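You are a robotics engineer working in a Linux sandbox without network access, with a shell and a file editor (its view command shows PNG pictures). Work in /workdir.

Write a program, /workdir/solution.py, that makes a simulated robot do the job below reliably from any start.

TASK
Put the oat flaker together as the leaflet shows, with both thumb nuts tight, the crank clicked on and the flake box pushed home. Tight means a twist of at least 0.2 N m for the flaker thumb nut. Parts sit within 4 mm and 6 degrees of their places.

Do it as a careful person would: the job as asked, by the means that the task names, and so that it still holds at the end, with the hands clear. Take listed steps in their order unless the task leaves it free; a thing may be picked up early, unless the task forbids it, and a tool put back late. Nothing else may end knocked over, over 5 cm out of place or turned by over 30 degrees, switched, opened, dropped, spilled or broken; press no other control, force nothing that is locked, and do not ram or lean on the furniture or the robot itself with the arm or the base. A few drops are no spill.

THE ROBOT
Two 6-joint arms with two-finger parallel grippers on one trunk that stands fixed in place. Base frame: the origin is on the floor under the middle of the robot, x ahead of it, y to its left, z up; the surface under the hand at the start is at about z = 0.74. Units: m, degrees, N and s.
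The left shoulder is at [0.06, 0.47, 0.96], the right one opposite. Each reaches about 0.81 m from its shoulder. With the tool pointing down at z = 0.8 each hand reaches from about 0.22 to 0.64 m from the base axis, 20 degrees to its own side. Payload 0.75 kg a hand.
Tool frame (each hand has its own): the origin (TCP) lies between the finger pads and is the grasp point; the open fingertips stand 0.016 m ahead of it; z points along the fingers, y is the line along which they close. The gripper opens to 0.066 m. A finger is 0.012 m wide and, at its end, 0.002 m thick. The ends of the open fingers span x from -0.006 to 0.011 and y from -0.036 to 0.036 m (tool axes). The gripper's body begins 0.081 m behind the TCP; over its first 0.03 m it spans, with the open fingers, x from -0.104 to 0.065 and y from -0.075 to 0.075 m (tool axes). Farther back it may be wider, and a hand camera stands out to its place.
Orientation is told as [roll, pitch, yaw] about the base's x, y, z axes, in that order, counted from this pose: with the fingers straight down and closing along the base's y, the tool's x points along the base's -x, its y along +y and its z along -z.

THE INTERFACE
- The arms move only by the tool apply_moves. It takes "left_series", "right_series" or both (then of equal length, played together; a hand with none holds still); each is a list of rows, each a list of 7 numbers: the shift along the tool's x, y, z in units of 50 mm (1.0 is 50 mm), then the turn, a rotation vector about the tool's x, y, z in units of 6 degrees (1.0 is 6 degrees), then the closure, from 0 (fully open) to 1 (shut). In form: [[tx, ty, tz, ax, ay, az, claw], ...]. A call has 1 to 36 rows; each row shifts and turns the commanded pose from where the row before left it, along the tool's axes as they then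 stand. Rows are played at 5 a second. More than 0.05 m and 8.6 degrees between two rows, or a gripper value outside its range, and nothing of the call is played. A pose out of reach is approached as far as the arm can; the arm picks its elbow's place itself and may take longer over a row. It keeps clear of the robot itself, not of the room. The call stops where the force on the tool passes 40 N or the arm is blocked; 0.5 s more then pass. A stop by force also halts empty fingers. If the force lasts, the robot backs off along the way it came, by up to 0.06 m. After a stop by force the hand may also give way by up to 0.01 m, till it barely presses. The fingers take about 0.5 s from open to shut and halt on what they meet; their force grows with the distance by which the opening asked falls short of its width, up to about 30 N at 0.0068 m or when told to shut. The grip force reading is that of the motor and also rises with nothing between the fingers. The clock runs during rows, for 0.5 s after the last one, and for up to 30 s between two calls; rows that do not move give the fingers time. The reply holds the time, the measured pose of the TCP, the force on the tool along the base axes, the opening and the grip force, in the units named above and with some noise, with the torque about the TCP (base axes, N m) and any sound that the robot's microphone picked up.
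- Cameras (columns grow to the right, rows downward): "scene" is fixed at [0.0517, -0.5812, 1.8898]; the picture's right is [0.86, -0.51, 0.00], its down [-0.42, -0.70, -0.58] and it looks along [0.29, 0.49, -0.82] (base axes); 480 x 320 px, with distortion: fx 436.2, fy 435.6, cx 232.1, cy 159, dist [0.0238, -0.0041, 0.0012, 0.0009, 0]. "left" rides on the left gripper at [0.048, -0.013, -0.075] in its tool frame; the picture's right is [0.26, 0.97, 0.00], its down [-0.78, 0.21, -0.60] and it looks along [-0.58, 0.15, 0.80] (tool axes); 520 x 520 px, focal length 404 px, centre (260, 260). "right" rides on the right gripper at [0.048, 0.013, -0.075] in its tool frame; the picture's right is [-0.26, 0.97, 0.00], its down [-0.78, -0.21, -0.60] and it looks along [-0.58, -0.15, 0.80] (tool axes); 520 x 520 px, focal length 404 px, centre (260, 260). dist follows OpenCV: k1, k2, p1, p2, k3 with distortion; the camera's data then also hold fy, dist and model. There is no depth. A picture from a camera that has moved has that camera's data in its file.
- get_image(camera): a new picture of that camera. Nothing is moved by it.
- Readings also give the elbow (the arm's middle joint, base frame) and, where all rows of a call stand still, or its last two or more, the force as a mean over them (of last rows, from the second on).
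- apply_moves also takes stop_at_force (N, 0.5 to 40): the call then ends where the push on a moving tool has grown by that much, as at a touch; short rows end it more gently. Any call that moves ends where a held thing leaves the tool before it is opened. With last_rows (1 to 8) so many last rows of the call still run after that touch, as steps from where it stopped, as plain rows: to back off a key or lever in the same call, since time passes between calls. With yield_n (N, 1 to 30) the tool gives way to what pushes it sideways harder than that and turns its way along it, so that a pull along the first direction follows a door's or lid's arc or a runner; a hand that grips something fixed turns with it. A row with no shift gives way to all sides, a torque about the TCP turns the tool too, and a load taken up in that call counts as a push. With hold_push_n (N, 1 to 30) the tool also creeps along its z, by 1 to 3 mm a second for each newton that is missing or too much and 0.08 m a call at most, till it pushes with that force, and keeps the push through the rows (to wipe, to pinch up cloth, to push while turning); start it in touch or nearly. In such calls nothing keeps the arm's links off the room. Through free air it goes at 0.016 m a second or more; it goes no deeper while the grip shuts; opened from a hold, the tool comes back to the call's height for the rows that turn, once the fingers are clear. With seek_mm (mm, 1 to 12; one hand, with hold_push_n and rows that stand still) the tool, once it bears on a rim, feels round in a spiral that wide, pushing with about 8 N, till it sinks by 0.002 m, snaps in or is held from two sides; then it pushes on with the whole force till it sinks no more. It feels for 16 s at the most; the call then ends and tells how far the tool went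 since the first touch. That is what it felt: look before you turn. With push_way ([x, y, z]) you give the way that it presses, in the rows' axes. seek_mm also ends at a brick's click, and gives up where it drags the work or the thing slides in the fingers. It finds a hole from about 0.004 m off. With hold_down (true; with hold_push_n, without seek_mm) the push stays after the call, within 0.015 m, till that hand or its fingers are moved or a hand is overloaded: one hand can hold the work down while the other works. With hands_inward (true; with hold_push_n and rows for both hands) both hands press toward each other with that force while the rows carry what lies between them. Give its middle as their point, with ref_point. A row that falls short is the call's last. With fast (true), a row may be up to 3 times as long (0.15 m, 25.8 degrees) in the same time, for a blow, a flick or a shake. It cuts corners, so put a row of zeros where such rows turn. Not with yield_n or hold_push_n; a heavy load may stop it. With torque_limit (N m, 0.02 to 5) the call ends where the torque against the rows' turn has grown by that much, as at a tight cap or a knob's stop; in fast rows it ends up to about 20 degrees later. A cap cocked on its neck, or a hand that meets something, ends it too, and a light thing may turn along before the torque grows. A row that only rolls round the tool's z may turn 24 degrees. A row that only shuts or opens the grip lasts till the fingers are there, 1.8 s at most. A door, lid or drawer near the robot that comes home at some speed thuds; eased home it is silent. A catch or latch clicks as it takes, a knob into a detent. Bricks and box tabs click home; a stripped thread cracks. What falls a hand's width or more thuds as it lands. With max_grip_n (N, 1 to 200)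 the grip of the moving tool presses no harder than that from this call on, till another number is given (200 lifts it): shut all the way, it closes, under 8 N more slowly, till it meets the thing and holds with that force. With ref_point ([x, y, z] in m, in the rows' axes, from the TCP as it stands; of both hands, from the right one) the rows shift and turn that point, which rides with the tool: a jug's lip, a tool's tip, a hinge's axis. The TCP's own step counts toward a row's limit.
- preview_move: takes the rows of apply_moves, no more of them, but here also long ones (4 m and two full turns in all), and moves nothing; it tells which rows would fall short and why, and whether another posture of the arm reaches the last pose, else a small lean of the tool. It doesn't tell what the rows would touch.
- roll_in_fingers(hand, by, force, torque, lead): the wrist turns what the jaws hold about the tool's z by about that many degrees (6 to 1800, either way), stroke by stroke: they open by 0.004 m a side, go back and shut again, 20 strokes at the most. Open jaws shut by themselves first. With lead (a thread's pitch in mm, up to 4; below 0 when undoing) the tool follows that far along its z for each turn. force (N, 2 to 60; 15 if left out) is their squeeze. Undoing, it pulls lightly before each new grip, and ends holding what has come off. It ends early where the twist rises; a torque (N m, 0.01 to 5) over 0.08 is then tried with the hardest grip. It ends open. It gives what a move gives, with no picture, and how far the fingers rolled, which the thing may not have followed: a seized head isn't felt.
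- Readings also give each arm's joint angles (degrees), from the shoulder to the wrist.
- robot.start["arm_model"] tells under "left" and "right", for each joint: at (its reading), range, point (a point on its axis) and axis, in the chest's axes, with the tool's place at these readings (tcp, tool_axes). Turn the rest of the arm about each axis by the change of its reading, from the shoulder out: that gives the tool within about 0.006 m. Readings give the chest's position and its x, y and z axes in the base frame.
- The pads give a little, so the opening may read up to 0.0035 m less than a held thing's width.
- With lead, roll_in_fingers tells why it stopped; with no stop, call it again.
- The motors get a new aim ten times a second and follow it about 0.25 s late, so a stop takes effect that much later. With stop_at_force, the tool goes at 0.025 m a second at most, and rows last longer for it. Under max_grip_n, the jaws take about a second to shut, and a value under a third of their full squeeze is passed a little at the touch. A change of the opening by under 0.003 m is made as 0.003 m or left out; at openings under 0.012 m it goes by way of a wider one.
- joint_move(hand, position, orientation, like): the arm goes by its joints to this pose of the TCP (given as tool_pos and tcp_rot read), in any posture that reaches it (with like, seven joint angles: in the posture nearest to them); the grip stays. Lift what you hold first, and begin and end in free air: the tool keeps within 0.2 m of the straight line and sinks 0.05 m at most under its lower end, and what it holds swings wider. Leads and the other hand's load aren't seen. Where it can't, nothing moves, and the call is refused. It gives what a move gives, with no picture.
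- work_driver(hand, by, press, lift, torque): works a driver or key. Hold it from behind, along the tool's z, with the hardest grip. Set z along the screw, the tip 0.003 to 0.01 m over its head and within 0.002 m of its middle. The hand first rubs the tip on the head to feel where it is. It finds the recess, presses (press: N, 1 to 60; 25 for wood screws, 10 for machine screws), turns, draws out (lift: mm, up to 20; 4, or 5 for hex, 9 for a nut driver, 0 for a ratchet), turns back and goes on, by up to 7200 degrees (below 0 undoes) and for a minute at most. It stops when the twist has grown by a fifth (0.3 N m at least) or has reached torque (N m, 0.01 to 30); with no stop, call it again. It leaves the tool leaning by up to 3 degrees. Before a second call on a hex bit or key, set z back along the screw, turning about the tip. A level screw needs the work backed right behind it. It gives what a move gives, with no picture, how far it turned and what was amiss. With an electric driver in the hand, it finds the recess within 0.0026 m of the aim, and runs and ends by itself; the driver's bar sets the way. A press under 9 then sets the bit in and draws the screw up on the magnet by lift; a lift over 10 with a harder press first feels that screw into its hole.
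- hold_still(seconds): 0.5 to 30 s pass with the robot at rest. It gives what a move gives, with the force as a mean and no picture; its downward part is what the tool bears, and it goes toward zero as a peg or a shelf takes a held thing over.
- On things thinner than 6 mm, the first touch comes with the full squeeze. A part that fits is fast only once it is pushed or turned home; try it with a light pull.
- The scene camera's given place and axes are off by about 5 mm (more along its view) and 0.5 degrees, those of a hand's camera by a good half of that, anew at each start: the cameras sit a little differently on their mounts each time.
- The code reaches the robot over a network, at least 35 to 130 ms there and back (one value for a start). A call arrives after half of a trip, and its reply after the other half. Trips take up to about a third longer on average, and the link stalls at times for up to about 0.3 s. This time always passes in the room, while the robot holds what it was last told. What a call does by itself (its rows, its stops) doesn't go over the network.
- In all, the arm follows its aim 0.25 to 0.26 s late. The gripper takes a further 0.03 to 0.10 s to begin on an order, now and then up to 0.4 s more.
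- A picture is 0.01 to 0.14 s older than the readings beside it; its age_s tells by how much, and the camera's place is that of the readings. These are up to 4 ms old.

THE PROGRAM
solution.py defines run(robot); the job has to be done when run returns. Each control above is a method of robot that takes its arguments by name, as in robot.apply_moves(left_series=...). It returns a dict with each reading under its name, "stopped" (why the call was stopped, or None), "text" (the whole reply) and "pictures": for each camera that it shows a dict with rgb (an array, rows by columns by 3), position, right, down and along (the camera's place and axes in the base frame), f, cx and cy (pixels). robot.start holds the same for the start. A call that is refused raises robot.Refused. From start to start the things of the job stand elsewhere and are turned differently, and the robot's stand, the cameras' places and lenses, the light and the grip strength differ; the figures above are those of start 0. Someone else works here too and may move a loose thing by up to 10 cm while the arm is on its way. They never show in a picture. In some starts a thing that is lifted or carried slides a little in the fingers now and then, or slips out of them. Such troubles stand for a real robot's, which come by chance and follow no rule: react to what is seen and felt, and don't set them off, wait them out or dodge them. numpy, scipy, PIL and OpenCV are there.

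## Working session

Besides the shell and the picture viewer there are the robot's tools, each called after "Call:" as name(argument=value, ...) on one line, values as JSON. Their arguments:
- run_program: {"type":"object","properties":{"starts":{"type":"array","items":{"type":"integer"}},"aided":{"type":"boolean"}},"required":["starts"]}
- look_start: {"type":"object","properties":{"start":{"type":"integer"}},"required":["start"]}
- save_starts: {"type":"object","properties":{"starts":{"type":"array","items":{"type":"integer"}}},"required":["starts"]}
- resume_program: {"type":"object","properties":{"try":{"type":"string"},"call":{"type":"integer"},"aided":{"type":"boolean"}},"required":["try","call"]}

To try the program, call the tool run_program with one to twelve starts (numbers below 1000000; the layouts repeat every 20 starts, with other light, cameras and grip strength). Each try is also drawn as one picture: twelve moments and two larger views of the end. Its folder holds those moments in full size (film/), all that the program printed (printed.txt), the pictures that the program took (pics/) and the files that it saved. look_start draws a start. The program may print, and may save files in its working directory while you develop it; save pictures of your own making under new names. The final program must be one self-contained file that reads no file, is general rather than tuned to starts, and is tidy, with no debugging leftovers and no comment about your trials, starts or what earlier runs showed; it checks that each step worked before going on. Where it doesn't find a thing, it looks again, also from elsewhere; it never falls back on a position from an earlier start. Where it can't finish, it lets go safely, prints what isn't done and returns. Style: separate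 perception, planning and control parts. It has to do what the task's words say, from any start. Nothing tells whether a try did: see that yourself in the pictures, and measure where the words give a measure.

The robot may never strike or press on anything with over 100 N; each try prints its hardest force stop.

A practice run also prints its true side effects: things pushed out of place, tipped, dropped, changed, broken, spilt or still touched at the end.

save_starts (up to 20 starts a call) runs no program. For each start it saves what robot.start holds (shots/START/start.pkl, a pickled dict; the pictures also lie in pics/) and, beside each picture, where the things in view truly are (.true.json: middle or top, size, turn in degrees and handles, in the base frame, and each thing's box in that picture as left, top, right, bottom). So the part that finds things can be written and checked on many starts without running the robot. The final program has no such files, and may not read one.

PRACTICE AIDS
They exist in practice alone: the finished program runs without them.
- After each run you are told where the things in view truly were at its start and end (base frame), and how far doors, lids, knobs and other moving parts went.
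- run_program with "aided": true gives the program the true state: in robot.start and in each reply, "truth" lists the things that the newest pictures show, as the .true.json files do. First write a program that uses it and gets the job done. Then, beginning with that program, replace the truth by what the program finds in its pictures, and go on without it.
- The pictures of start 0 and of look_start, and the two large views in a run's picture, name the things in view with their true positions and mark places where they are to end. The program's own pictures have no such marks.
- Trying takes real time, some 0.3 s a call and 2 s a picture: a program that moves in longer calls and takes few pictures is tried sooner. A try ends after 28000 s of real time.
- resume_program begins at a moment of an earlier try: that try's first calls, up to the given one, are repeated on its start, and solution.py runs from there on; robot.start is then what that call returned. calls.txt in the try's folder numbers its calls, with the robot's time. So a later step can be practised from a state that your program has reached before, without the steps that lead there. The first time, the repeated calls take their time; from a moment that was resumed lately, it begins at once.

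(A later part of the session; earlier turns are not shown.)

Call:
run_program(starts=[20,21,22,23,24,26,27,28,31,32,33,34])

```text
start 20: the program ran to its end; ended at 1344 s after 779 calls; force stops 0; side effects: none; picture: runs/030_start20/film.png
truly, at the start (base frame, m): short-axle roller middle [0.58, -0.209, 0.759], turned -150.0 degrees; long-axle roller middle [0.514, -0.21, 0.759], turned 145.0 degrees; bearing block middle [0.404, 0.248, 0.758], turned -75.0 degrees; bearing block middle [0.387, 0.311, 0.758], turned -75.0 degrees; flaker cover middle [0.49, 0.294, 0.755], turned -75.0 degrees; hopper middle [0.595, 0.311, 0.78], turned 15.0 degrees; flake box middle [0.477, 0.392, 0.77], turned -75.0 degrees; flaker thumb nut middle [0.4, -0.262, 0.757], turned -102.0 degrees; flaker thumb nut middle [0.346, -0.25, 0.757], turned -102.0 degrees; crank middle [0.408, -0.189, 0.755], turned 168.0 degrees; oat flaker frame middle [0.525, 0.03, 0.817], turned -90.0 degrees; flaker fittings tray middle [0.466, -0.215, 0.745], turned -102.0 degrees; flaker parts tray middle [0.485, 0.332, 0.745], turned -75.0 degrees
truly, at the end (base frame, m): short-axle roller middle [0.449, 0.001, 0.832], turned -2.0 degrees; long-axle roller middle [0.418, -0.01, 0.832], turned -2.0 degrees; bearing block middle [0.436, 0.041, 0.851], turned -92.0 degrees; bearing block middle [0.433, -0.035, 0.851], turned -92.0 degrees; flaker cover middle [0.434, 0.002, 0.876], turned -92.0 degrees; hopper middle [0.433, 0.002, 0.909], turned 89.0 degrees; flake box middle [0.417, 0.005, 0.78], turned -92.0 degrees; flaker thumb nut middle [0.472, -0.035, 0.886], turned 103.0 degrees; flaker thumb nut middle [0.396, 0.041, 0.886], turned -150.0 degrees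; crank middle [0.416, -0.089, 0.805], turned -1.0 degrees; flaker parts tray middle [0.485, 0.332, 0.745], turned -75.0 degrees; brown gift box lid flap middle [0.465, -0.589, 0.741], turned to 0.0 degrees (shut 90.0, open 0.0); flaker fittings tray middle [0.466, -0.215, 0.745], turned -102.0 degrees; brown gift box left lid wing middle [0.365, -0.682, 0.741], turned to 0.0 degrees (shut 90.0, open 0.0); brown gift box lid middle [0.465, -0.685, 0.741], turned to 0.0 degrees (shut 90.0, open 0.0)
truly, parts that move: brown gift box lid flap turns from 90 (shut) to 0 (open) degrees: 0 at the start, 0 to 0 on the way, 0 at the end; brown gift box lid turns from 90 (shut) to 0 (open) degrees: 0 at the start, 0 to 0 on the way, 0 at the end; brown gift box right lid wing turns from 90 (shut) to 0 (open) degrees: 0 at the start, 0 to 0 on the way, 0 at the end; brown gift box left lid wing turns from 90 (shut) to 0 (open) degrees: 0 at the start, 0 to 0 on the way, 0 at the end
[449] Mishap: the thumb nut is no longer where it was.
[772] The oat flaker is put together.
real 2054s cpu 81s pics 176

start 21: the program ran to its end; ended at 1728 s after 971 calls; force stops 0; side effects: none; picture: runs/030_start21/film.png
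truly, at the start (base frame, m): short-axle roller middle [0.551, -0.261, 0.759], turned -144.0 degrees; long-axle roller middle [0.485, -0.269, 0.759], turned 151.0 degrees; bearing block middle [0.363, 0.224, 0.758], turned -66.0 degrees; bearing block middle [0.337, 0.283, 0.758], turned -66.0 degrees; flaker cover middle [0.441, 0.282, 0.755], turned -66.0 degrees; hopper middle [0.542, 0.314, 0.78], turned 24.0 degrees; flake box middle [0.413, 0.377, 0.77], turned -66.0 degrees; flaker thumb nut middle [0.377, -0.332, 0.757], turned -97.0 degrees; flaker thumb nut middle [0.322, -0.325, 0.757], turned -97.0 degrees; crank middle [0.378, -0.258, 0.755], turned 173.0 degrees; oat flaker frame middle [0.475, -0.02, 0.817], turned -90.0 degrees; flaker fittings tray middle [0.439, -0.278, 0.745], turned -97.0 degrees; flaker parts tray middle [0.43, 0.319, 0.745], turned -66.0 degrees; flaker leaflet middle [0.731, 0.038, 0.873], turned -92.0 degrees
truly, at the end (base frame, m): short-axle roller middle [0.45, 0.002, 0.832], turned 3.0 degrees; long-axle roller middle [0.42, -0.012, 0.832], turned 3.0 degrees; bearing block middle [0.433, 0.04, 0.851], turned 93.0 degrees; flaker cover middle [0.434, 0.001, 0.876], turned -87.0 degrees; hopper middle [0.434, 0.002, 0.909], turned 93.0 degrees; flake box middle [0.428, 0.369, 0.77], turned -63.0 degrees; flaker thumb nut middle [0.393, 0.037, 0.886], turned -156.0 degrees; flaker parts tray middle [0.452, 0.311, 0.745], turned -63.0 degrees; flaker fittings tray middle [0.439, -0.278, 0.745], turned -97.0 degrees; brown gift box lid flap middle [0.415, -0.639, 0.741], turned to 0.0 degrees (shut 90.0, open 0.0); brown gift box left lid wing middle [0.315, -0.732, 0.741], turned to 0.0 degrees (shut 90.0, open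 0.0); brown gift box lid middle [0.415, -0.735, 0.741], turned to 0.0 degrees (shut 90.0, open 0.0)
truly, parts that move: brown gift box lid flap turns from 90 (shut) to 0 (open) degrees: 0 at the start, 0 to 0 on the way, 0 at the end; brown gift box lid turns from 90 (shut) to 0 (open) degrees: 0 at the start, 0 to 0 on the way, 0 at the end; brown gift box right lid wing turns from 90 (shut) to 0 (open) degrees: 0 at the start, 0 to 0 on the way, 0 at the end; brown gift box left lid wing turns from 90 (shut) to 0 (open) degrees: 0 at the start, 0 to 0 on the way, 0 at the end
[575] Mishap: the hopper is not in the fingers.
[757] Mishap: the crank does not click on.
[795] Mishap: the crank does not click on.
[837] Mishap: the crank does not click on.
[877] Mishap: the crank does not click on.
[923] Mishap: the crank does not click on.
[965] Mishap: the crank does not click on.
[965] Gave up, as the crank does not click on. Not fitted: crank, flake box.
real 2644s cpu 100s pics 183

start 22: the program ran to its end; ended at 1496 s after 886 calls; force stops 0; side effects: none; picture: runs/030_start22/film.png
truly, at the start (base frame, m): short-axle roller middle [0.593, -0.2, 0.759], turned -138.0 degrees; long-axle roller middle [0.528, -0.215, 0.759], turned 157.0 degrees; bearing block middle [0.39, 0.267, 0.758], turned -91.0 degrees; bearing block middle [0.391, 0.332, 0.758], turned -91.0 degrees; flaker cover middle [0.485, 0.287, 0.755], turned -91.0 degrees; hopper middle [0.59, 0.274, 0.78], turned -1.0 degrees; flake box middle [0.5, 0.385, 0.77], turned -91.0 degrees; flaker thumb nut middle [0.427, -0.29, 0.757], turned -90.0 degrees; flaker thumb nut middle [0.372, -0.289, 0.757], turned -90.0 degrees; crank middle [0.42, -0.217, 0.755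], turned 180.0 degrees; oat flaker frame middle [0.525, 0.08, 0.817], turned -90.0 degrees; flaker fittings tray middle [0.483, -0.23, 0.745], turned -90.0 degrees; flaker parts tray middle [0.491, 0.325, 0.745], turned -91.0 degrees
truly, at the end (base frame, m): short-axle roller middle [0.455, -0.005, 0.832], turned 0.0 degrees; long-axle roller middle [0.424, -0.017, 0.832], turned 1.0 degrees; bearing block middle [0.439, 0.035, 0.851], turned -89.0 degrees; bearing block middle [0.44, -0.041, 0.851], turned -89.0 degrees; flaker cover middle [0.439, -0.003, 0.876], turned -89.0 degrees; hopper middle [0.439, -0.004, 0.909], turned 90.0 degrees; flake box middle [0.423, -0.004, 0.78], turned -89.0 degrees; flaker thumb nut middle [0.4, 0.033, 0.886], turned 134.0 degrees; flaker thumb nut middle [0.479, -0.04, 0.886], turned 56.0 degrees; crank middle [0.425, -0.097, 0.805], turned 177.0 degrees; brown gift box lid flap middle [0.465, -0.539, 0.741], turned to 0.0 degrees (shut 90.0, open 0.0); flaker parts tray middle [0.491, 0.325, 0.745], turned -91.0 degrees; brown gift box left lid wing middle [0.365, -0.632, 0.741], turned to 0.0 degrees (shut 90.0, open 0.0); flaker fittings tray middle [0.484, -0.23, 0.745], turned -90.0 degrees; brown gift box lid middle [0.465, -0.635, 0.741], turned to 0.0 degrees (shut 90.0, open 0.0); brown gift box right lid wing middle [0.566, -0.632, 0.741], turned to 0.0 degrees (shut 90.0, open 0.0)
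truly, parts that move: brown gift box lid flap turns from 90 (shut) to 0 (open) degrees: 0 at the start, 0 to 0 on the way, 0 at the end; brown gift box left lid wing turns from 90 (shut) to 0 (open) degrees: 0 at the start, 0 to 0 on the way, 0 at the end; brown gift box lid turns from 90 (shut) to 0 (open) degrees: 0 at the start, 0 to 0 on the way, 0 at the end; brown gift box right lid wing turns from 90 (shut) to 0 (open) degrees: 0 at the start, 0 to 0 on the way, 0 at the end
[261] Mishap: a part slipped out of the left hand.
[666] Mishap: a part slipped out of the right hand.
[756] Mishap: a part slipped out of the left hand.
[785] Mishap: a part slipped out of the left hand.
[880] The oat flaker is put together.
real 2155s cpu 93s pics 191

start 23: the program ran to its end; ended at 1302 s after 766 calls; force stops 0; side effects: none; picture: runs/030_start23/film.png
truly, at the start (base frame, m): short-axle roller middle [0.572, -0.281, 0.759], turned -133.0 degrees; long-axle roller middle [0.508, -0.301, 0.759], turned 162.0 degrees; bearing block middle [0.391, 0.224, 0.758], turned -75.0 degrees; bearing block middle [0.374, 0.287, 0.758], turned -75.0 degrees; flaker cover middle [0.477, 0.27, 0.755], turned -75.0 degrees; hopper middle [0.582, 0.285, 0.78], turned 15.0 degrees; flake box middle [0.465, 0.368, 0.77], turned -75.0 degrees; flaker thumb nut middle [0.415, -0.385, 0.757], turned -85.0 degrees; flaker thumb nut middle [0.36, -0.389, 0.757], turned -85.0 degrees; crank middle [0.401, -0.312, 0.755], turned -175.0 degrees; oat flaker frame middle [0.525, -0.02, 0.817], turned -90.0 degrees; flaker fittings tray middle [0.464, -0.32, 0.745], turned -85.0 degrees
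truly, at the end (base frame, m): short-axle roller middle [0.453, 0.007, 0.832], turned 8.0 degrees; long-axle roller middle [0.424, -0.01, 0.832], turned 8.0 degrees; bearing block middle [0.433, 0.043, 0.851], turned -82.0 degrees; bearing block middle [0.443, -0.031, 0.851], turned -82.0 degrees; flaker cover middle [0.438, 0.004, 0.876], turned -82.0 degrees; hopper middle [0.438, 0.004, 0.909], turned 96.0 degrees; flake box middle [0.421, 0.002, 0.78], turned -82.0 degrees; flaker thumb nut middle [0.481, -0.026, 0.886], turned 177.0 degrees; flaker thumb nut middle [0.394, 0.037, 0.886], turned -122.0 degrees; crank middle [0.435, -0.089, 0.805], turned 9.0 degrees; flaker fittings tray middle [0.464, -0.32, 0.745], turned -85.0 degrees; flaker parts tray middle [0.472, 0.308, 0.745], turned -75.0 degrees; brown gift box lid flap middle [0.465, -0.639, 0.741], turned to 0.0 degrees (shut 90.0, open 0.0); brown gift box left lid wing middle [0.365, -0.732, 0.741], turned to 0.0 degrees (shut 90.0, open 0.0)
truly, parts that move: brown gift box lid flap turns from 90 (shut) to 0 (open) degrees: 0 at the start, 0 to 0 on the way, 0 at the end; brown gift box left lid wing turns from 90 (shut) to 0 (open) degrees: 0 at the start, 0 to 0 on the way, 0 at the end; brown gift box lid turns from 90 (shut) to 0 (open) degrees: 0 at the start, 0 to 0 on the way, 0 at the end; brown gift box right lid wing turns from 90 (shut) to 0 (open) degrees: 0 at the start, 0 to 0 on the way, 0 at the end
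[287] Mishap: the thumb nut is no longer where it was.
[760] The oat flaker is put together.
real 1978s cpu 75s pics 168

start 24: the program ran to its end; ended at 2255 s after 1377 calls; force stops 1, the hardest at 40 N; side effects: none; picture: runs/030_start24/film.png
truly, at the start (base frame, m): short-axle roller middle [0.603, -0.149, 0.759], turned -136.0 degrees; long-axle roller middle [0.539, -0.166, 0.759], turned 159.0 degrees; bearing block middle [0.365, 0.285, 0.758], turned -101.0 degrees; bearing block middle [0.377, 0.349, 0.758], turned -101.0 degrees; flaker cover middle [0.462, 0.288, 0.755], turned -101.0 degrees; hopper middle [0.563, 0.256, 0.78], turned -11.0 degrees; flake box middle [0.494, 0.382, 0.77], turned -101.0 degrees; flaker thumb nut middle [0.441, -0.244, 0.757], turned -88.0 degrees; flaker thumb nut middle [0.386, -0.245, 0.757], turned -88.0 degrees; crank middle [0.431, -0.171, 0.755], turned -178.0 degrees; oat flaker frame middle [0.525, 0.03, 0.817], turned -90.0 degrees; flaker fittings tray middle [0.494, -0.182, 0.745], turned -88.0 degrees; flaker parts tray middle [0.475, 0.324, 0.745], turned -101.0 degrees
truly, at the end (base frame, m): long-axle roller middle [0.39, -0.044, 0.832], turned 13.0 degrees; bearing block middle [0.395, 0.009, 0.851], turned 103.0 degrees; bearing block middle [0.411, -0.064, 0.851], turned -77.0 degrees; flaker cover middle [0.403, -0.028, 0.876], turned -77.0 degrees; hopper middle [0.403, -0.028, 0.909], turned 103.0 degrees; flake box middle [0.386, -0.031, 0.78], turned -77.0 degrees; flaker thumb nut middle [0.357, 0.0, 0.886], turned -176.0 degrees; crank middle [0.41, -0.122, 0.805], turned 13.0 degrees; flaker parts tray middle [0.475, 0.324, 0.745], turned -101.0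 degrees; brown gift box lid flap middle [0.465, -0.589, 0.741], turned to 0.0 degrees (shut 90.0, open 0.0); brown gift box left lid wing middle [0.365, -0.682, 0.741], turned to 0.0 degrees (shut 90.0, open 0.0); brown gift box lid middle [0.465, -0.685, 0.741], turned to 0.0 degrees (shut 90.0, open 0.0); flaker fittings tray middle [0.525, -0.196, 0.745], turned -80.0 degrees
truly, parts that move: brown gift box lid flap turns from 90 (shut) to 0 (open) degrees: 0 at the start, 0 to 0 on the way, 0 at the end; brown gift box lid turns from 90 (shut) to 0 (open) degrees: 0 at the start, 0 to 0 on the way, 0 at the end; brown gift box right lid wing turns from 90 (shut) to 0 (open) degrees: 0 at the start, 0 to 0 on the way, 0 at the end; brown gift box left lid wing turns from 90 (shut) to 0 (open) degrees: 0 at the start, 0 to 0 on the way, 0 at the end
[127] Mishap: the short roller could not be seen at the frame.
[153] Mishap: the short roller is no longer where it was.
[186] Mishap: the long roller is not in the fingers.
[216] Mishap: the long roller is not in the fingers.
[246] Mishap: a part slipped out of the right hand.
[278] Mishap: the long roller is not in the fingers.
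[776] Mishap: a thumb nut does not get tight.
[955] Mishap: a thumb nut does not get tight.
[1135] Mishap: a thumb nut does not get tight.
[1282] Mishap: row 14 steps farther than a row can; nothing moved.
[1370] The oat flaker is put together.
real 3083s cpu 137s pics 270

start 26: the program ran to its end; ended at 1481 s after 815 calls; force stops 0; side effects: none; picture: runs/030_start26/film.png
truly, at the start (base frame, m): short-axle roller middle [0.535, -0.197, 0.759], turned -142.0 degrees; long-axle roller middle [0.469, -0.207, 0.759], turned 153.0 degrees; bearing block middle [0.343, 0.272, 0.758], turned -82.0 degrees; bearing block middle [0.334, 0.337, 0.758], turned -82.0 degrees; flaker cover middle [0.434, 0.307, 0.755], turned -82.0 degrees; hopper middle [0.54, 0.31, 0.78], turned 8.0 degrees; flake box middle [0.434, 0.406, 0.77], turned -82.0 degrees; flaker thumb nut middle [0.364, -0.275, 0.757], turned -94.0 degrees; flaker thumb nut middle [0.309, -0.271, 0.757], turned -94.0 degrees; crank middle [0.362, -0.201, 0.755], turned 176.0 degrees; oat flaker frame middle [0.475, 0.08, 0.817], turned -90.0 degrees; flaker fittings tray middle [0.423, -0.219, 0.745], turned -94.0 degrees; flaker parts tray middle [0.434, 0.346, 0.745], turned -82.0 degrees
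truly, at the end (base frame, m): long-axle roller middle [0.407, -0.028, 0.832], turned 0.0 degrees; bearing block middle [0.423, -0.052, 0.851], turned -90.0 degrees; bearing block middle [0.423, 0.023, 0.851], turned 90.0 degrees; flaker cover middle [0.423, -0.016, 0.876], turned 90.0 degrees; hopper middle [0.422, -0.016, 0.909], turned 90.0 degrees; flake box middle [0.405, -0.015, 0.78], turned -90.0 degrees; flaker thumb nut middle [0.461, -0.052, 0.886], turned 93.0 degrees; flaker thumb nut middle [0.384, 0.023, 0.886], turned 175.0 degrees; crank middle [0.406, -0.108, 0.805], turned 2.0 degrees; flaker parts tray middle [0.434, 0.346, 0.745], turned -82.0 degrees; brown gift box lid flap middle [0.415, -0.539, 0.741], turned to 0.0 degrees (shut 90.0, open 0.0); brown gift box left lid wing middle [0.315, -0.632, 0.741], turned to 0.0 degrees (shut 90.0, open 0.0); flaker fittings tray middle [0.422, -0.219, 0.745], turned -94.0 degrees; brown gift box lid middle [0.415, -0.635, 0.741], turned to 0.0 degrees (shut 90.0, open 0.0); brown gift box right lid wing middle [0.515, -0.632, 0.741], turned to 0.0 degrees (shut 90.0, open 0.0); brown gift box left back ear middle [0.305, -0.736, 0.741], turned to 0.0 degrees (shut 90.0, open 0.0)
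truly, parts that move: brown gift box lid flap turns from 90 (shut) to 0 (open) degrees: 0 at the start, 0 to 0 on the way, 0 at the end; brown gift box lid turns from 90 (shut) to 0 (open) degrees: 0 at the start, 0 to 0 on the way, 0 at the end; brown gift box right lid wing turns from 90 (shut) to 0 (open) degrees: 0 at the start, 0 to 0 on the way, 0 at the end; brown gift box left lid wing turns from 90 (shut) to 0 (open) degrees: 0 at the start, 0 to 0 on the way, 0 at the end; brown gift box left back ear turns from 90 (shut) to 0 (open) degrees: 0 at the start, 0 to 0 on the way, 0 at the end
[712] Mishap: the flake box could not be seen at the frame.
[809] The oat flaker is put together.
real 2260s cpu 83s pics 179

start 27: the program ran to its end; ended at 1873 s after 1275 calls; force stops 0; side effects: none; picture: runs/030_start27/film.png
truly, at the start (base frame, m): short-axle roller middle [0.51, -0.156, 0.759], turned -140.0 degrees; long-axle roller middle [0.445, -0.168, 0.759], turned 155.0 degrees; bearing block middle [0.311, 0.419, 0.758], turned -116.0 degrees; bearing block middle [0.339, 0.477, 0.758], turned -116.0 degrees; flaker cover middle [0.407, 0.398, 0.755], turned -116.0 degrees; hopper middle [0.496, 0.342, 0.78], turned -26.0 degrees; flake box middle [0.461, 0.48, 0.77], turned -116.0 degrees; flaker thumb nut middle [0.341, -0.238, 0.757], turned -93.0 degrees; flaker thumb nut middle [0.286, -0.236, 0.757], turned -93.0 degrees; crank middle [0.337, -0.165, 0.755], turned 177.0 degrees; oat flaker frame middle [0.475, 0.13, 0.817], turned -90.0 degrees; flaker fittings tray middle [0.399, -0.181, 0.745], turned -93.0 degrees; flaker parts tray middle [0.428, 0.43, 0.745], turned -116.0 degrees; flaker leaflet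 middle [0.731, 0.136, 0.873], turned -92.0 degrees
truly, at the end (base frame, m): short-axle roller middle [0.437, 0.014, 0.832], turned 3.0 degrees; long-axle roller middle [0.406, -0.001, 0.832], turned 3.0 degrees; bearing block middle [0.423, -0.024, 0.851], turned 93.0 degrees; bearing block middle [0.419, 0.05, 0.851], turned 93.0 degrees; flaker cover middle [0.42, 0.013, 0.876], turned 93.0 degrees; hopper middle [0.42, 0.012, 0.909], turned -88.0 degrees; flake box middle [0.404, 0.012, 0.78], turned -87.0 degrees; flaker thumb nut middle [0.462, -0.022, 0.886], turned 145.0 degrees; flaker thumb nut middle [0.38, 0.048, 0.886], turned -176.0 degrees; crank middle [0.411, -0.081, 0.805], turned 4.0 degrees; flaker parts tray middle [0.428, 0.43, 0.745], turned -116.0 degrees; brown gift box lid flap middle [0.415, -0.489, 0.741], turned to 0.0 degrees (shut 90.0, open 0.0); brown gift box left lid wing middle [0.315, -0.582, 0.741], turned to 0.0 degrees (shut 90.0, open 0.0); brown gift box lid middle [0.415, -0.585, 0.741], turned to 0.0 degrees (shut 90.0, open 0.0); brown gift box right lid wing middle [0.515, -0.582, 0.741], turned to 0.0 degrees (shut 90.0, open 0.0); flaker fittings tray middle [0.4, -0.181, 0.745], turned -93.0 degrees
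truly, parts that move: brown gift box lid flap turns from 90 (shut) to 0 (open) degrees: 0 at the start, 0 to 0 on the way, 0 at the end; brown gift box lid turns from 90 (shut) to 0 (open) degrees: 0 at the start, 0 to 0 on the way, 0 at the end; brown gift box left lid wing turns from 90 (shut) to 0 (open) degrees: 0 at the start, 0 to 0 on the way, 0 at the end; brown gift box right lid wing turns from 90 (shut) to 0 (open) degrees: 0 at the start, 0 to 0 on the way, 0 at the end; brown gift box left side turns from 90 (shut) to 0 (open) degrees: 0 at the start, 0 to 0 on the way, 0 at the end
[467] Mishap: a thumb nut does not get tight.
[635] Mishap: a thumb nut does not get tight.
[799] Mishap: a thumb nut does not get tight.
[1269] The oat flaker is put together.
real 2825s cpu 125s pics 254

start 28: the program ran to its end; ended at 1612 s after 880 calls; force stops 0; side effects: none; picture: runs/030_start28/film.png
truly, at the start (base frame, m): short-axle roller middle [0.597, -0.289, 0.759], turned -132.0 degrees; long-axle roller middle [0.534, -0.311, 0.759], turned 163.0 degrees; bearing block middle [0.371, 0.224, 0.758], turned -84.0 degrees; bearing block middle [0.364, 0.288, 0.758], turned -84.0 degrees; flaker cover middle [0.463, 0.256, 0.755], turned -84.0 degrees; hopper middle [0.569, 0.256, 0.78], turned 6.0 degrees; flake box middle [0.465, 0.355, 0.77], turned -84.0 degrees; flaker thumb nut middle [0.442, -0.395, 0.757], turned -84.0 degrees; flaker thumb nut middle [0.387, -0.4, 0.757], turned -84.0 degrees; crank middle [0.427, -0.323, 0.755], turned -174.0 degrees; oat flaker frame middle [0.525, -0.02, 0.817], turned -90.0 degrees; flaker fittings tray middle [0.491, -0.33, 0.745], turned -84.0 degrees; flaker parts tray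 middle [0.464, 0.295, 0.745], turned -84.0 degrees
truly, at the end (base frame, m): short-axle roller middle [0.462, 0.009, 0.832], turned 3.0 degrees; long-axle roller middle [0.431, -0.005, 0.832], turned 3.0 degrees; bearing block middle [0.445, 0.046, 0.851], turned -87.0 degrees; bearing block middle [0.448, -0.028, 0.851], turned -87.0 degrees; flaker cover middle [0.446, 0.009, 0.876], turned -87.0 degrees; hopper middle [0.447, 0.008, 0.909], turned 92.0 degrees; flake box middle [0.43, 0.008, 0.78], turned -87.0 degrees; flaker thumb nut middle [0.487, -0.027, 0.886], turned 66.0 degrees; flaker thumb nut middle [0.406, 0.044, 0.886], turned 139.0 degrees; crank middle [0.436, -0.085, 0.805], turned 3.0 degrees; flaker fittings tray middle [0.485, -0.331, 0.745], turned -84.0 degrees; flaker parts tray middle [0.464, 0.295, 0.745], turned -84.0 degrees; brown gift box lid flap middle [0.465, -0.639, 0.741], turned to 0.0 degrees (shut 90.0, open 0.0); brown gift box left lid wing middle [0.365, -0.732, 0.741], turned to 0.0 degrees (shut 90.0, open 0.0)
truly, parts that move: brown gift box lid flap turns from 90 (shut) to 0 (open) degrees: 0 at the start, 0 to 0 on the way, 0 at the end; brown gift box lid turns from 90 (shut) to 0 (open) degrees: 0 at the start, 0 to 0 on the way, 0 at the end; brown gift box left lid wing turns from 90 (shut) to 0 (open) degrees: 0 at the start, 0 to 0 on the way, 0 at the end; brown gift box right lid wing turns from 90 (shut) to 0 (open) degrees: 0 at the start, 0 to 0 on the way, 0 at the end
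[725] Mishap: the flake box could not be seen at the frame.
[782] Mishap: the flake box could not be seen at the frame.
[874] The oat flaker is put together.
real 2436s cpu 93s pics 197

start 31: the program ran to its end; ended at 1317 s after 768 calls; force stops 0; side effects: none; picture: runs/030_start31/film.png
truly, at the start (base frame, m): short-axle roller middle [0.645, -0.26, 0.759], turned -137.0 degrees; long-axle roller middle [0.58, -0.276, 0.759], turned 158.0 degrees; bearing block middle [0.423, 0.187, 0.758], turned -89.0 degrees; bearing block middle [0.422, 0.252, 0.758], turned -89.0 degrees; flaker cover middle [0.518, 0.211, 0.755], turned -89.0 degrees; hopper middle [0.623, 0.201, 0.78], turned 1.0 degrees; flake box middle [0.528, 0.309, 0.77], turned -89.0 degrees; flaker thumb nut middle [0.481, -0.353, 0.757], turned -89.0 degrees; flaker thumb nut middle [0.426, -0.353, 0.757], turned -89.0 degrees; crank middle [0.473, -0.28, 0.755], turned -179.0 degrees; flaker parts tray middle [0.522, 0.249, 0.745], turned -89.0 degrees; oat flaker frame middle [0.575, -0.02, 0.817], turned -90.0 degrees
truly, at the end (base frame, m): short-axle roller middle [0.447, -0.006, 0.832], turned 95.0 degrees; long-axle roller middle [0.417, -0.021, 0.832], turned 3.0 degrees; bearing block middle [0.43, 0.031, 0.851], turned -87.0 degrees; bearing block middle [0.433, -0.043, 0.851], turned -87.0 degrees; flaker cover middle [0.431, -0.006, 0.876], turned -87.0 degrees; hopper middle [0.431, -0.006, 0.909], turned 95.0 degrees; flake box middle [0.415, -0.008, 0.78], turned -87.0 degrees; flaker thumb nut middle [0.472, -0.042, 0.886], turned 120.0 degrees; flaker thumb nut middle [0.391, 0.028, 0.886], turned -147.0 degrees; crank middle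 [0.421, -0.101, 0.805], turned 6.0 degrees; flaker fittings tray middle [0.531, -0.292, 0.745], turned -89.0 degrees; flaker parts tray middle [0.522, 0.249, 0.745], turned -89.0 degrees; brown gift box lid flap middle [0.515, -0.639, 0.741], turned to 0.0 degrees (shut 90.0, open 0.0); brown gift box left lid wing middle [0.415, -0.732, 0.741], turned to 0.0 degrees (shut 90.0, open 0.0)
truly, parts that move: brown gift box lid flap turns from 90 (shut) to 0 (open) degrees: 0 at the start, 0 to 0 on the way, 0 at the end; brown gift box lid turns from 90 (shut) to 0 (open) degrees: 0 at the start, 0 to 0 on the way, 0 at the end; brown gift box left lid wing turns from 90 (shut) to 0 (open) degrees: 0 at the start, 0 to 0 on the way, 0 at the end; brown gift box right lid wing turns from 90 (shut) to 0 (open) degrees: 0 at the start, 0 to 0 on the way, 0 at the end
[762] The oat flaker is put together.
real 2008s cpu 75s pics 165

start 32: the program ran to its end; ended at 1313 s after 771 calls; force stops 0; side effects: none; picture: runs/030_start32/film.png
truly, at the start (base frame, m): short-axle roller middle [0.566, -0.195, 0.759], turned -142.0 degrees; long-axle roller middle [0.5, -0.204, 0.759], turned 152.0 degrees; bearing block middle [0.364, 0.261, 0.758], turned -83.0 degrees; bearing block middle [0.356, 0.326, 0.758], turned -83.0 degrees; flaker cover middle [0.455, 0.295, 0.755], turned -83.0 degrees; hopper middle [0.561, 0.296, 0.78], turned 7.0 degrees; flake box middle [0.456, 0.394, 0.77], turned -83.0 degrees; flaker thumb nut middle [0.394, -0.27, 0.757], turned -95.0 degrees; flaker thumb nut middle [0.339, -0.266, 0.757], turned -95.0 degrees; crank middle [0.393, -0.197, 0.755], turned 175.0 degrees; flaker fittings tray middle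 [0.454, -0.215, 0.745], turned -95.0 degrees; oat flaker frame middle [0.525, 0.08, 0.817], turned -90.0 degrees; flaker parts tray middle [0.455, 0.333, 0.745], turned -83.0 degrees
truly, at the end (base frame, m): short-axle roller middle [0.458, 0.006, 0.832], turned -2.0 degrees; long-axle roller middle [0.427, -0.007, 0.832], turned -2.0 degrees; bearing block middle [0.445, 0.043, 0.851], turned -92.0 degrees; bearing block middle [0.442, -0.031, 0.851], turned -92.0 degrees; flaker cover middle [0.444, 0.006, 0.876], turned -92.0 degrees; hopper middle [0.444, 0.005, 0.909], turned 89.0 degrees; flake box middle [0.426, 0.005, 0.78], turned -92.0 degrees; flaker thumb nut middle [0.481, -0.032, 0.886], turned 93.0 degrees; flaker thumb nut middle [0.405, 0.044, 0.886], turned 158.0 degrees; crank middle [0.425, -0.087, 0.805], turned 1.0 degrees; flaker parts tray middle [0.455, 0.333, 0.745], turned -83.0 degrees; brown gift box lid flap middle [0.465, -0.539, 0.741], turned to 0.0 degrees (shut 90.0, open 0.0); brown gift box left lid wing middle [0.365, -0.632, 0.741], turned to 0.0 degrees (shut 90.0, open 0.0); flaker fittings tray middle [0.453, -0.215, 0.745], turned -95.0 degrees; brown gift box lid middle [0.465, -0.635, 0.741], turned to 0.0 degrees (shut 90.0, open 0.0); brown gift box right lid wing middle [0.565, -0.632, 0.741], turned to 0.0 degrees (shut 90.0, open 0.0)
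truly, parts that move: brown gift box lid flap turns from 90 (shut) to 0 (open) degrees: 0 at the start, 0 to 0 on the way, 0 at the end; brown gift box left lid wing turns from 90 (shut) to 0 (open) degrees: 0 at the start, 0 to 0 on the way, 0 at the end; brown gift box lid turns from 90 (shut) to 0 (open) degrees: 0 at the start, 0 to 0 on the way, 0 at the end; brown gift box right lid wing turns from 90 (shut) to 0 (open) degrees: 0 at the start, 0 to 0 on the way, 0 at the end; brown gift box left back ear turns from 90 (shut) to 0 (open) degrees: 0 at the start, 0 to 0 on the way, 0 at the end
[765] The oat flaker is put together.
real 1978s cpu 74s pics 163

start 33: the program ran to its end; ended at 1318 s after 778 calls; force stops 0; side effects: none; picture: runs/030_start33/film.png
truly, at the start (base frame, m): short-axle roller middle [0.589, -0.293, 0.759], turned -128.0 degrees; long-axle roller middle [0.527, -0.318, 0.759], turned 166.0 degrees; bearing block middle [0.368, 0.235, 0.758], turned -87.0 degrees; bearing block middle [0.365, 0.3, 0.758], turned -87.0 degrees; flaker cover middle [0.462, 0.261, 0.755], turned -87.0 degrees; hopper middle [0.568, 0.254, 0.78], turned 3.0 degrees; flake box middle [0.471, 0.36, 0.77], turned -87.0 degrees; flaker thumb nut middle [0.385, -0.417, 0.757], turned -81.0 degrees; crank middle [0.421, -0.337, 0.755], turned -171.0 degrees; flaker parts tray middle [0.465, 0.3, 0.745], turned -87.0 degrees; oat flaker frame middle [0.525, -0.02, 0.817], turned -90.0 degrees; flaker fittings tray middle [0.485, -0.34, 0.745], turned -81.0 degrees
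truly, at the end (base frame, m): short-axle roller middle [0.448, 0.004, 0.832], turned 8.0 degrees; long-axle roller middle [0.418, -0.012, 0.832], turned 7.0 degrees; bearing block middle [0.428, 0.041, 0.851], turned -83.0 degrees; bearing block middle [0.438, -0.033, 0.851], turned -83.0 degrees; flaker cover middle [0.432, 0.003, 0.876], turned -83.0 degrees; hopper middle [0.432, 0.004, 0.909], turned 97.0 degrees; flake box middle [0.415, 0.002, 0.78], turned -83.0 degrees; flaker thumb nut middle [0.476, -0.028, 0.886], turned 48.0 degrees; flaker thumb nut middle [0.389, 0.035, 0.886], turned 62.0 degrees; crank middle [0.429, -0.091, 0.805], turned 9.0 degrees; flaker fittings tray middle [0.48, -0.341, 0.745], turned -81.0 degrees; flaker parts tray middle [0.465, 0.3, 0.745], turned -87.0 degrees; brown gift box lid flap middle [0.465, -0.639, 0.741], turned to 0.0 degrees (shut 90.0, open 0.0); brown gift box left lid wing middle [0.365, -0.732, 0.741], turned to 0.0 degrees (shut 90.0, open 0.0)
truly, parts that move: brown gift box lid flap turns from 90 (shut) to 0 (open) degrees: 0 at the start, 0 to 0 on the way, 0 at the end; brown gift box left lid wing turns from 90 (shut) to 0 (open) degrees: 0 at the start, 0 to 0 on the way, 0 at the end; brown gift box lid turns from 90 (shut) to 0 (open) degrees: 0 at the start, 0 to 0 on the way, 0 at the end; brown gift box right lid wing turns from 90 (shut) to 0 (open) degrees: 0 at the start, 0 to 0 on the way, 0 at the end; brown gift box left back ear turns from 90 (shut) to 0 (open) degrees: 0 at the start, 0 to 0 on the way, 0 at the end
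[772] The oat flaker is put together.
real 2031s cpu 76s pics 164

start 34: the program ran to its end; ended at 1327 s after 779 calls; force stops 0; side effects: none; picture: runs/030_start34/film.png
truly, at the start (base frame, m): short-axle roller middle [0.577, -0.242, 0.759], turned -143.0 degrees; long-axle roller middle [0.511, -0.25, 0.759], turned 151.0 degrees; bearing block middle [0.393, 0.155, 0.758], turned -88.0 degrees; bearing block middle [0.392, 0.22, 0.758], turned -88.0 degrees; flaker cover middle [0.488, 0.179, 0.755], turned -88.0 degrees; hopper middle [0.593, 0.17, 0.78], turned 2.0 degrees; flake box middle [0.498, 0.278, 0.77], turned -88.0 degrees; flaker thumb nut middle [0.404, -0.315, 0.757], turned -96.0 degrees; flaker thumb nut middle [0.349, -0.309, 0.757], turned -96.0 degrees; crank middle [0.404, -0.241, 0.755], turned 174.0 degrees; flaker parts tray middle [0.492, 0.218, 0.745], turned -88.0 degrees; flaker fittings tray middle [0.464, -0.26, 0.745], turned -96.0 degrees; oat flaker frame middle [0.525, -0.02, 0.817], turned -90.0 degrees
truly, at the end (base frame, m): short-axle roller middle [0.443, -0.004, 0.832], turned 7.0 degrees; long-axle roller middle [0.414, -0.019, 0.832], turned 7.0 degrees; bearing block middle [0.433, -0.041, 0.851], turned -83.0 degrees; bearing block middle [0.424, 0.033, 0.851], turned -83.0 degrees; flaker cover middle [0.429, -0.004, 0.876], turned -83.0 degrees; hopper middle [0.429, -0.004, 0.909], turned 97.0 degrees; flake box middle [0.411, -0.006, 0.78], turned -83.0 degrees; flaker thumb nut middle [0.471, -0.036, 0.886], turned 13.0 degrees; flaker thumb nut middle [0.384, 0.028, 0.886], turned -137.0 degrees; crank middle [0.425, -0.098, 0.805], turned 8.0 degrees; flaker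 fittings tray middle [0.464, -0.259, 0.745], turned -96.0 degrees; brown gift box lid flap middle [0.465, -0.639, 0.741], turned to 0.0 degrees (shut 90.0, open 0.0); flaker parts tray middle [0.492, 0.218, 0.745], turned -88.0 degrees; brown gift box left lid wing middle [0.365, -0.732, 0.741], turned to 0.0 degrees (shut 90.0, open 0.0)
truly, parts that move: brown gift box lid flap turns from 90 (shut) to 0 (open) degrees: 0 at the start, 0 to 0 on the way, 0 at the end; brown gift box left lid wing turns from 90 (shut) to 0 (open) degrees: 0 at the start, 0 to 0 on the way, 0 at the end; brown gift box lid turns from 90 (shut) to 0 (open) degrees: 0 at the start, 0 to 0 on the way, 0 at the end
[618] Mishap: the crank is not in the fingers.
[772] The oat flaker is put together.
real 2101s cpu 78s pics 170
```

```bash
cd /workdir && ls && wc -l src/*.py && cat tr.sh
```

```text
build.py
dev
pics
runs
shots
solution.py
src
start0
tmp
tr.sh
   18 src/0_header.py
   94 src/a_geometry.py
  125 src/b_shapes.py
  151 src/c_parts.py
   93 src/d_chain.py
  354 src/e_perception.py
  223 src/f_planning.py
  210 src/g_control.py
  244 src/h_bench.py
  390 src/i_job.py
 1902 total
#!/bin/bash
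# tr.sh RUN from to [grep-v pattern]
grep "^\[" /workdir/runs/$1/trace.txt | awk -F'[][]' -v a=$2 -v b=$3 '$2>=a && $2<=b' | grep -v "search${4:+\|$4}" | tr -s ' ' | sed 's/\[ /[/g; s/ \]/]/g' | cut -c1-${W:-200}
```

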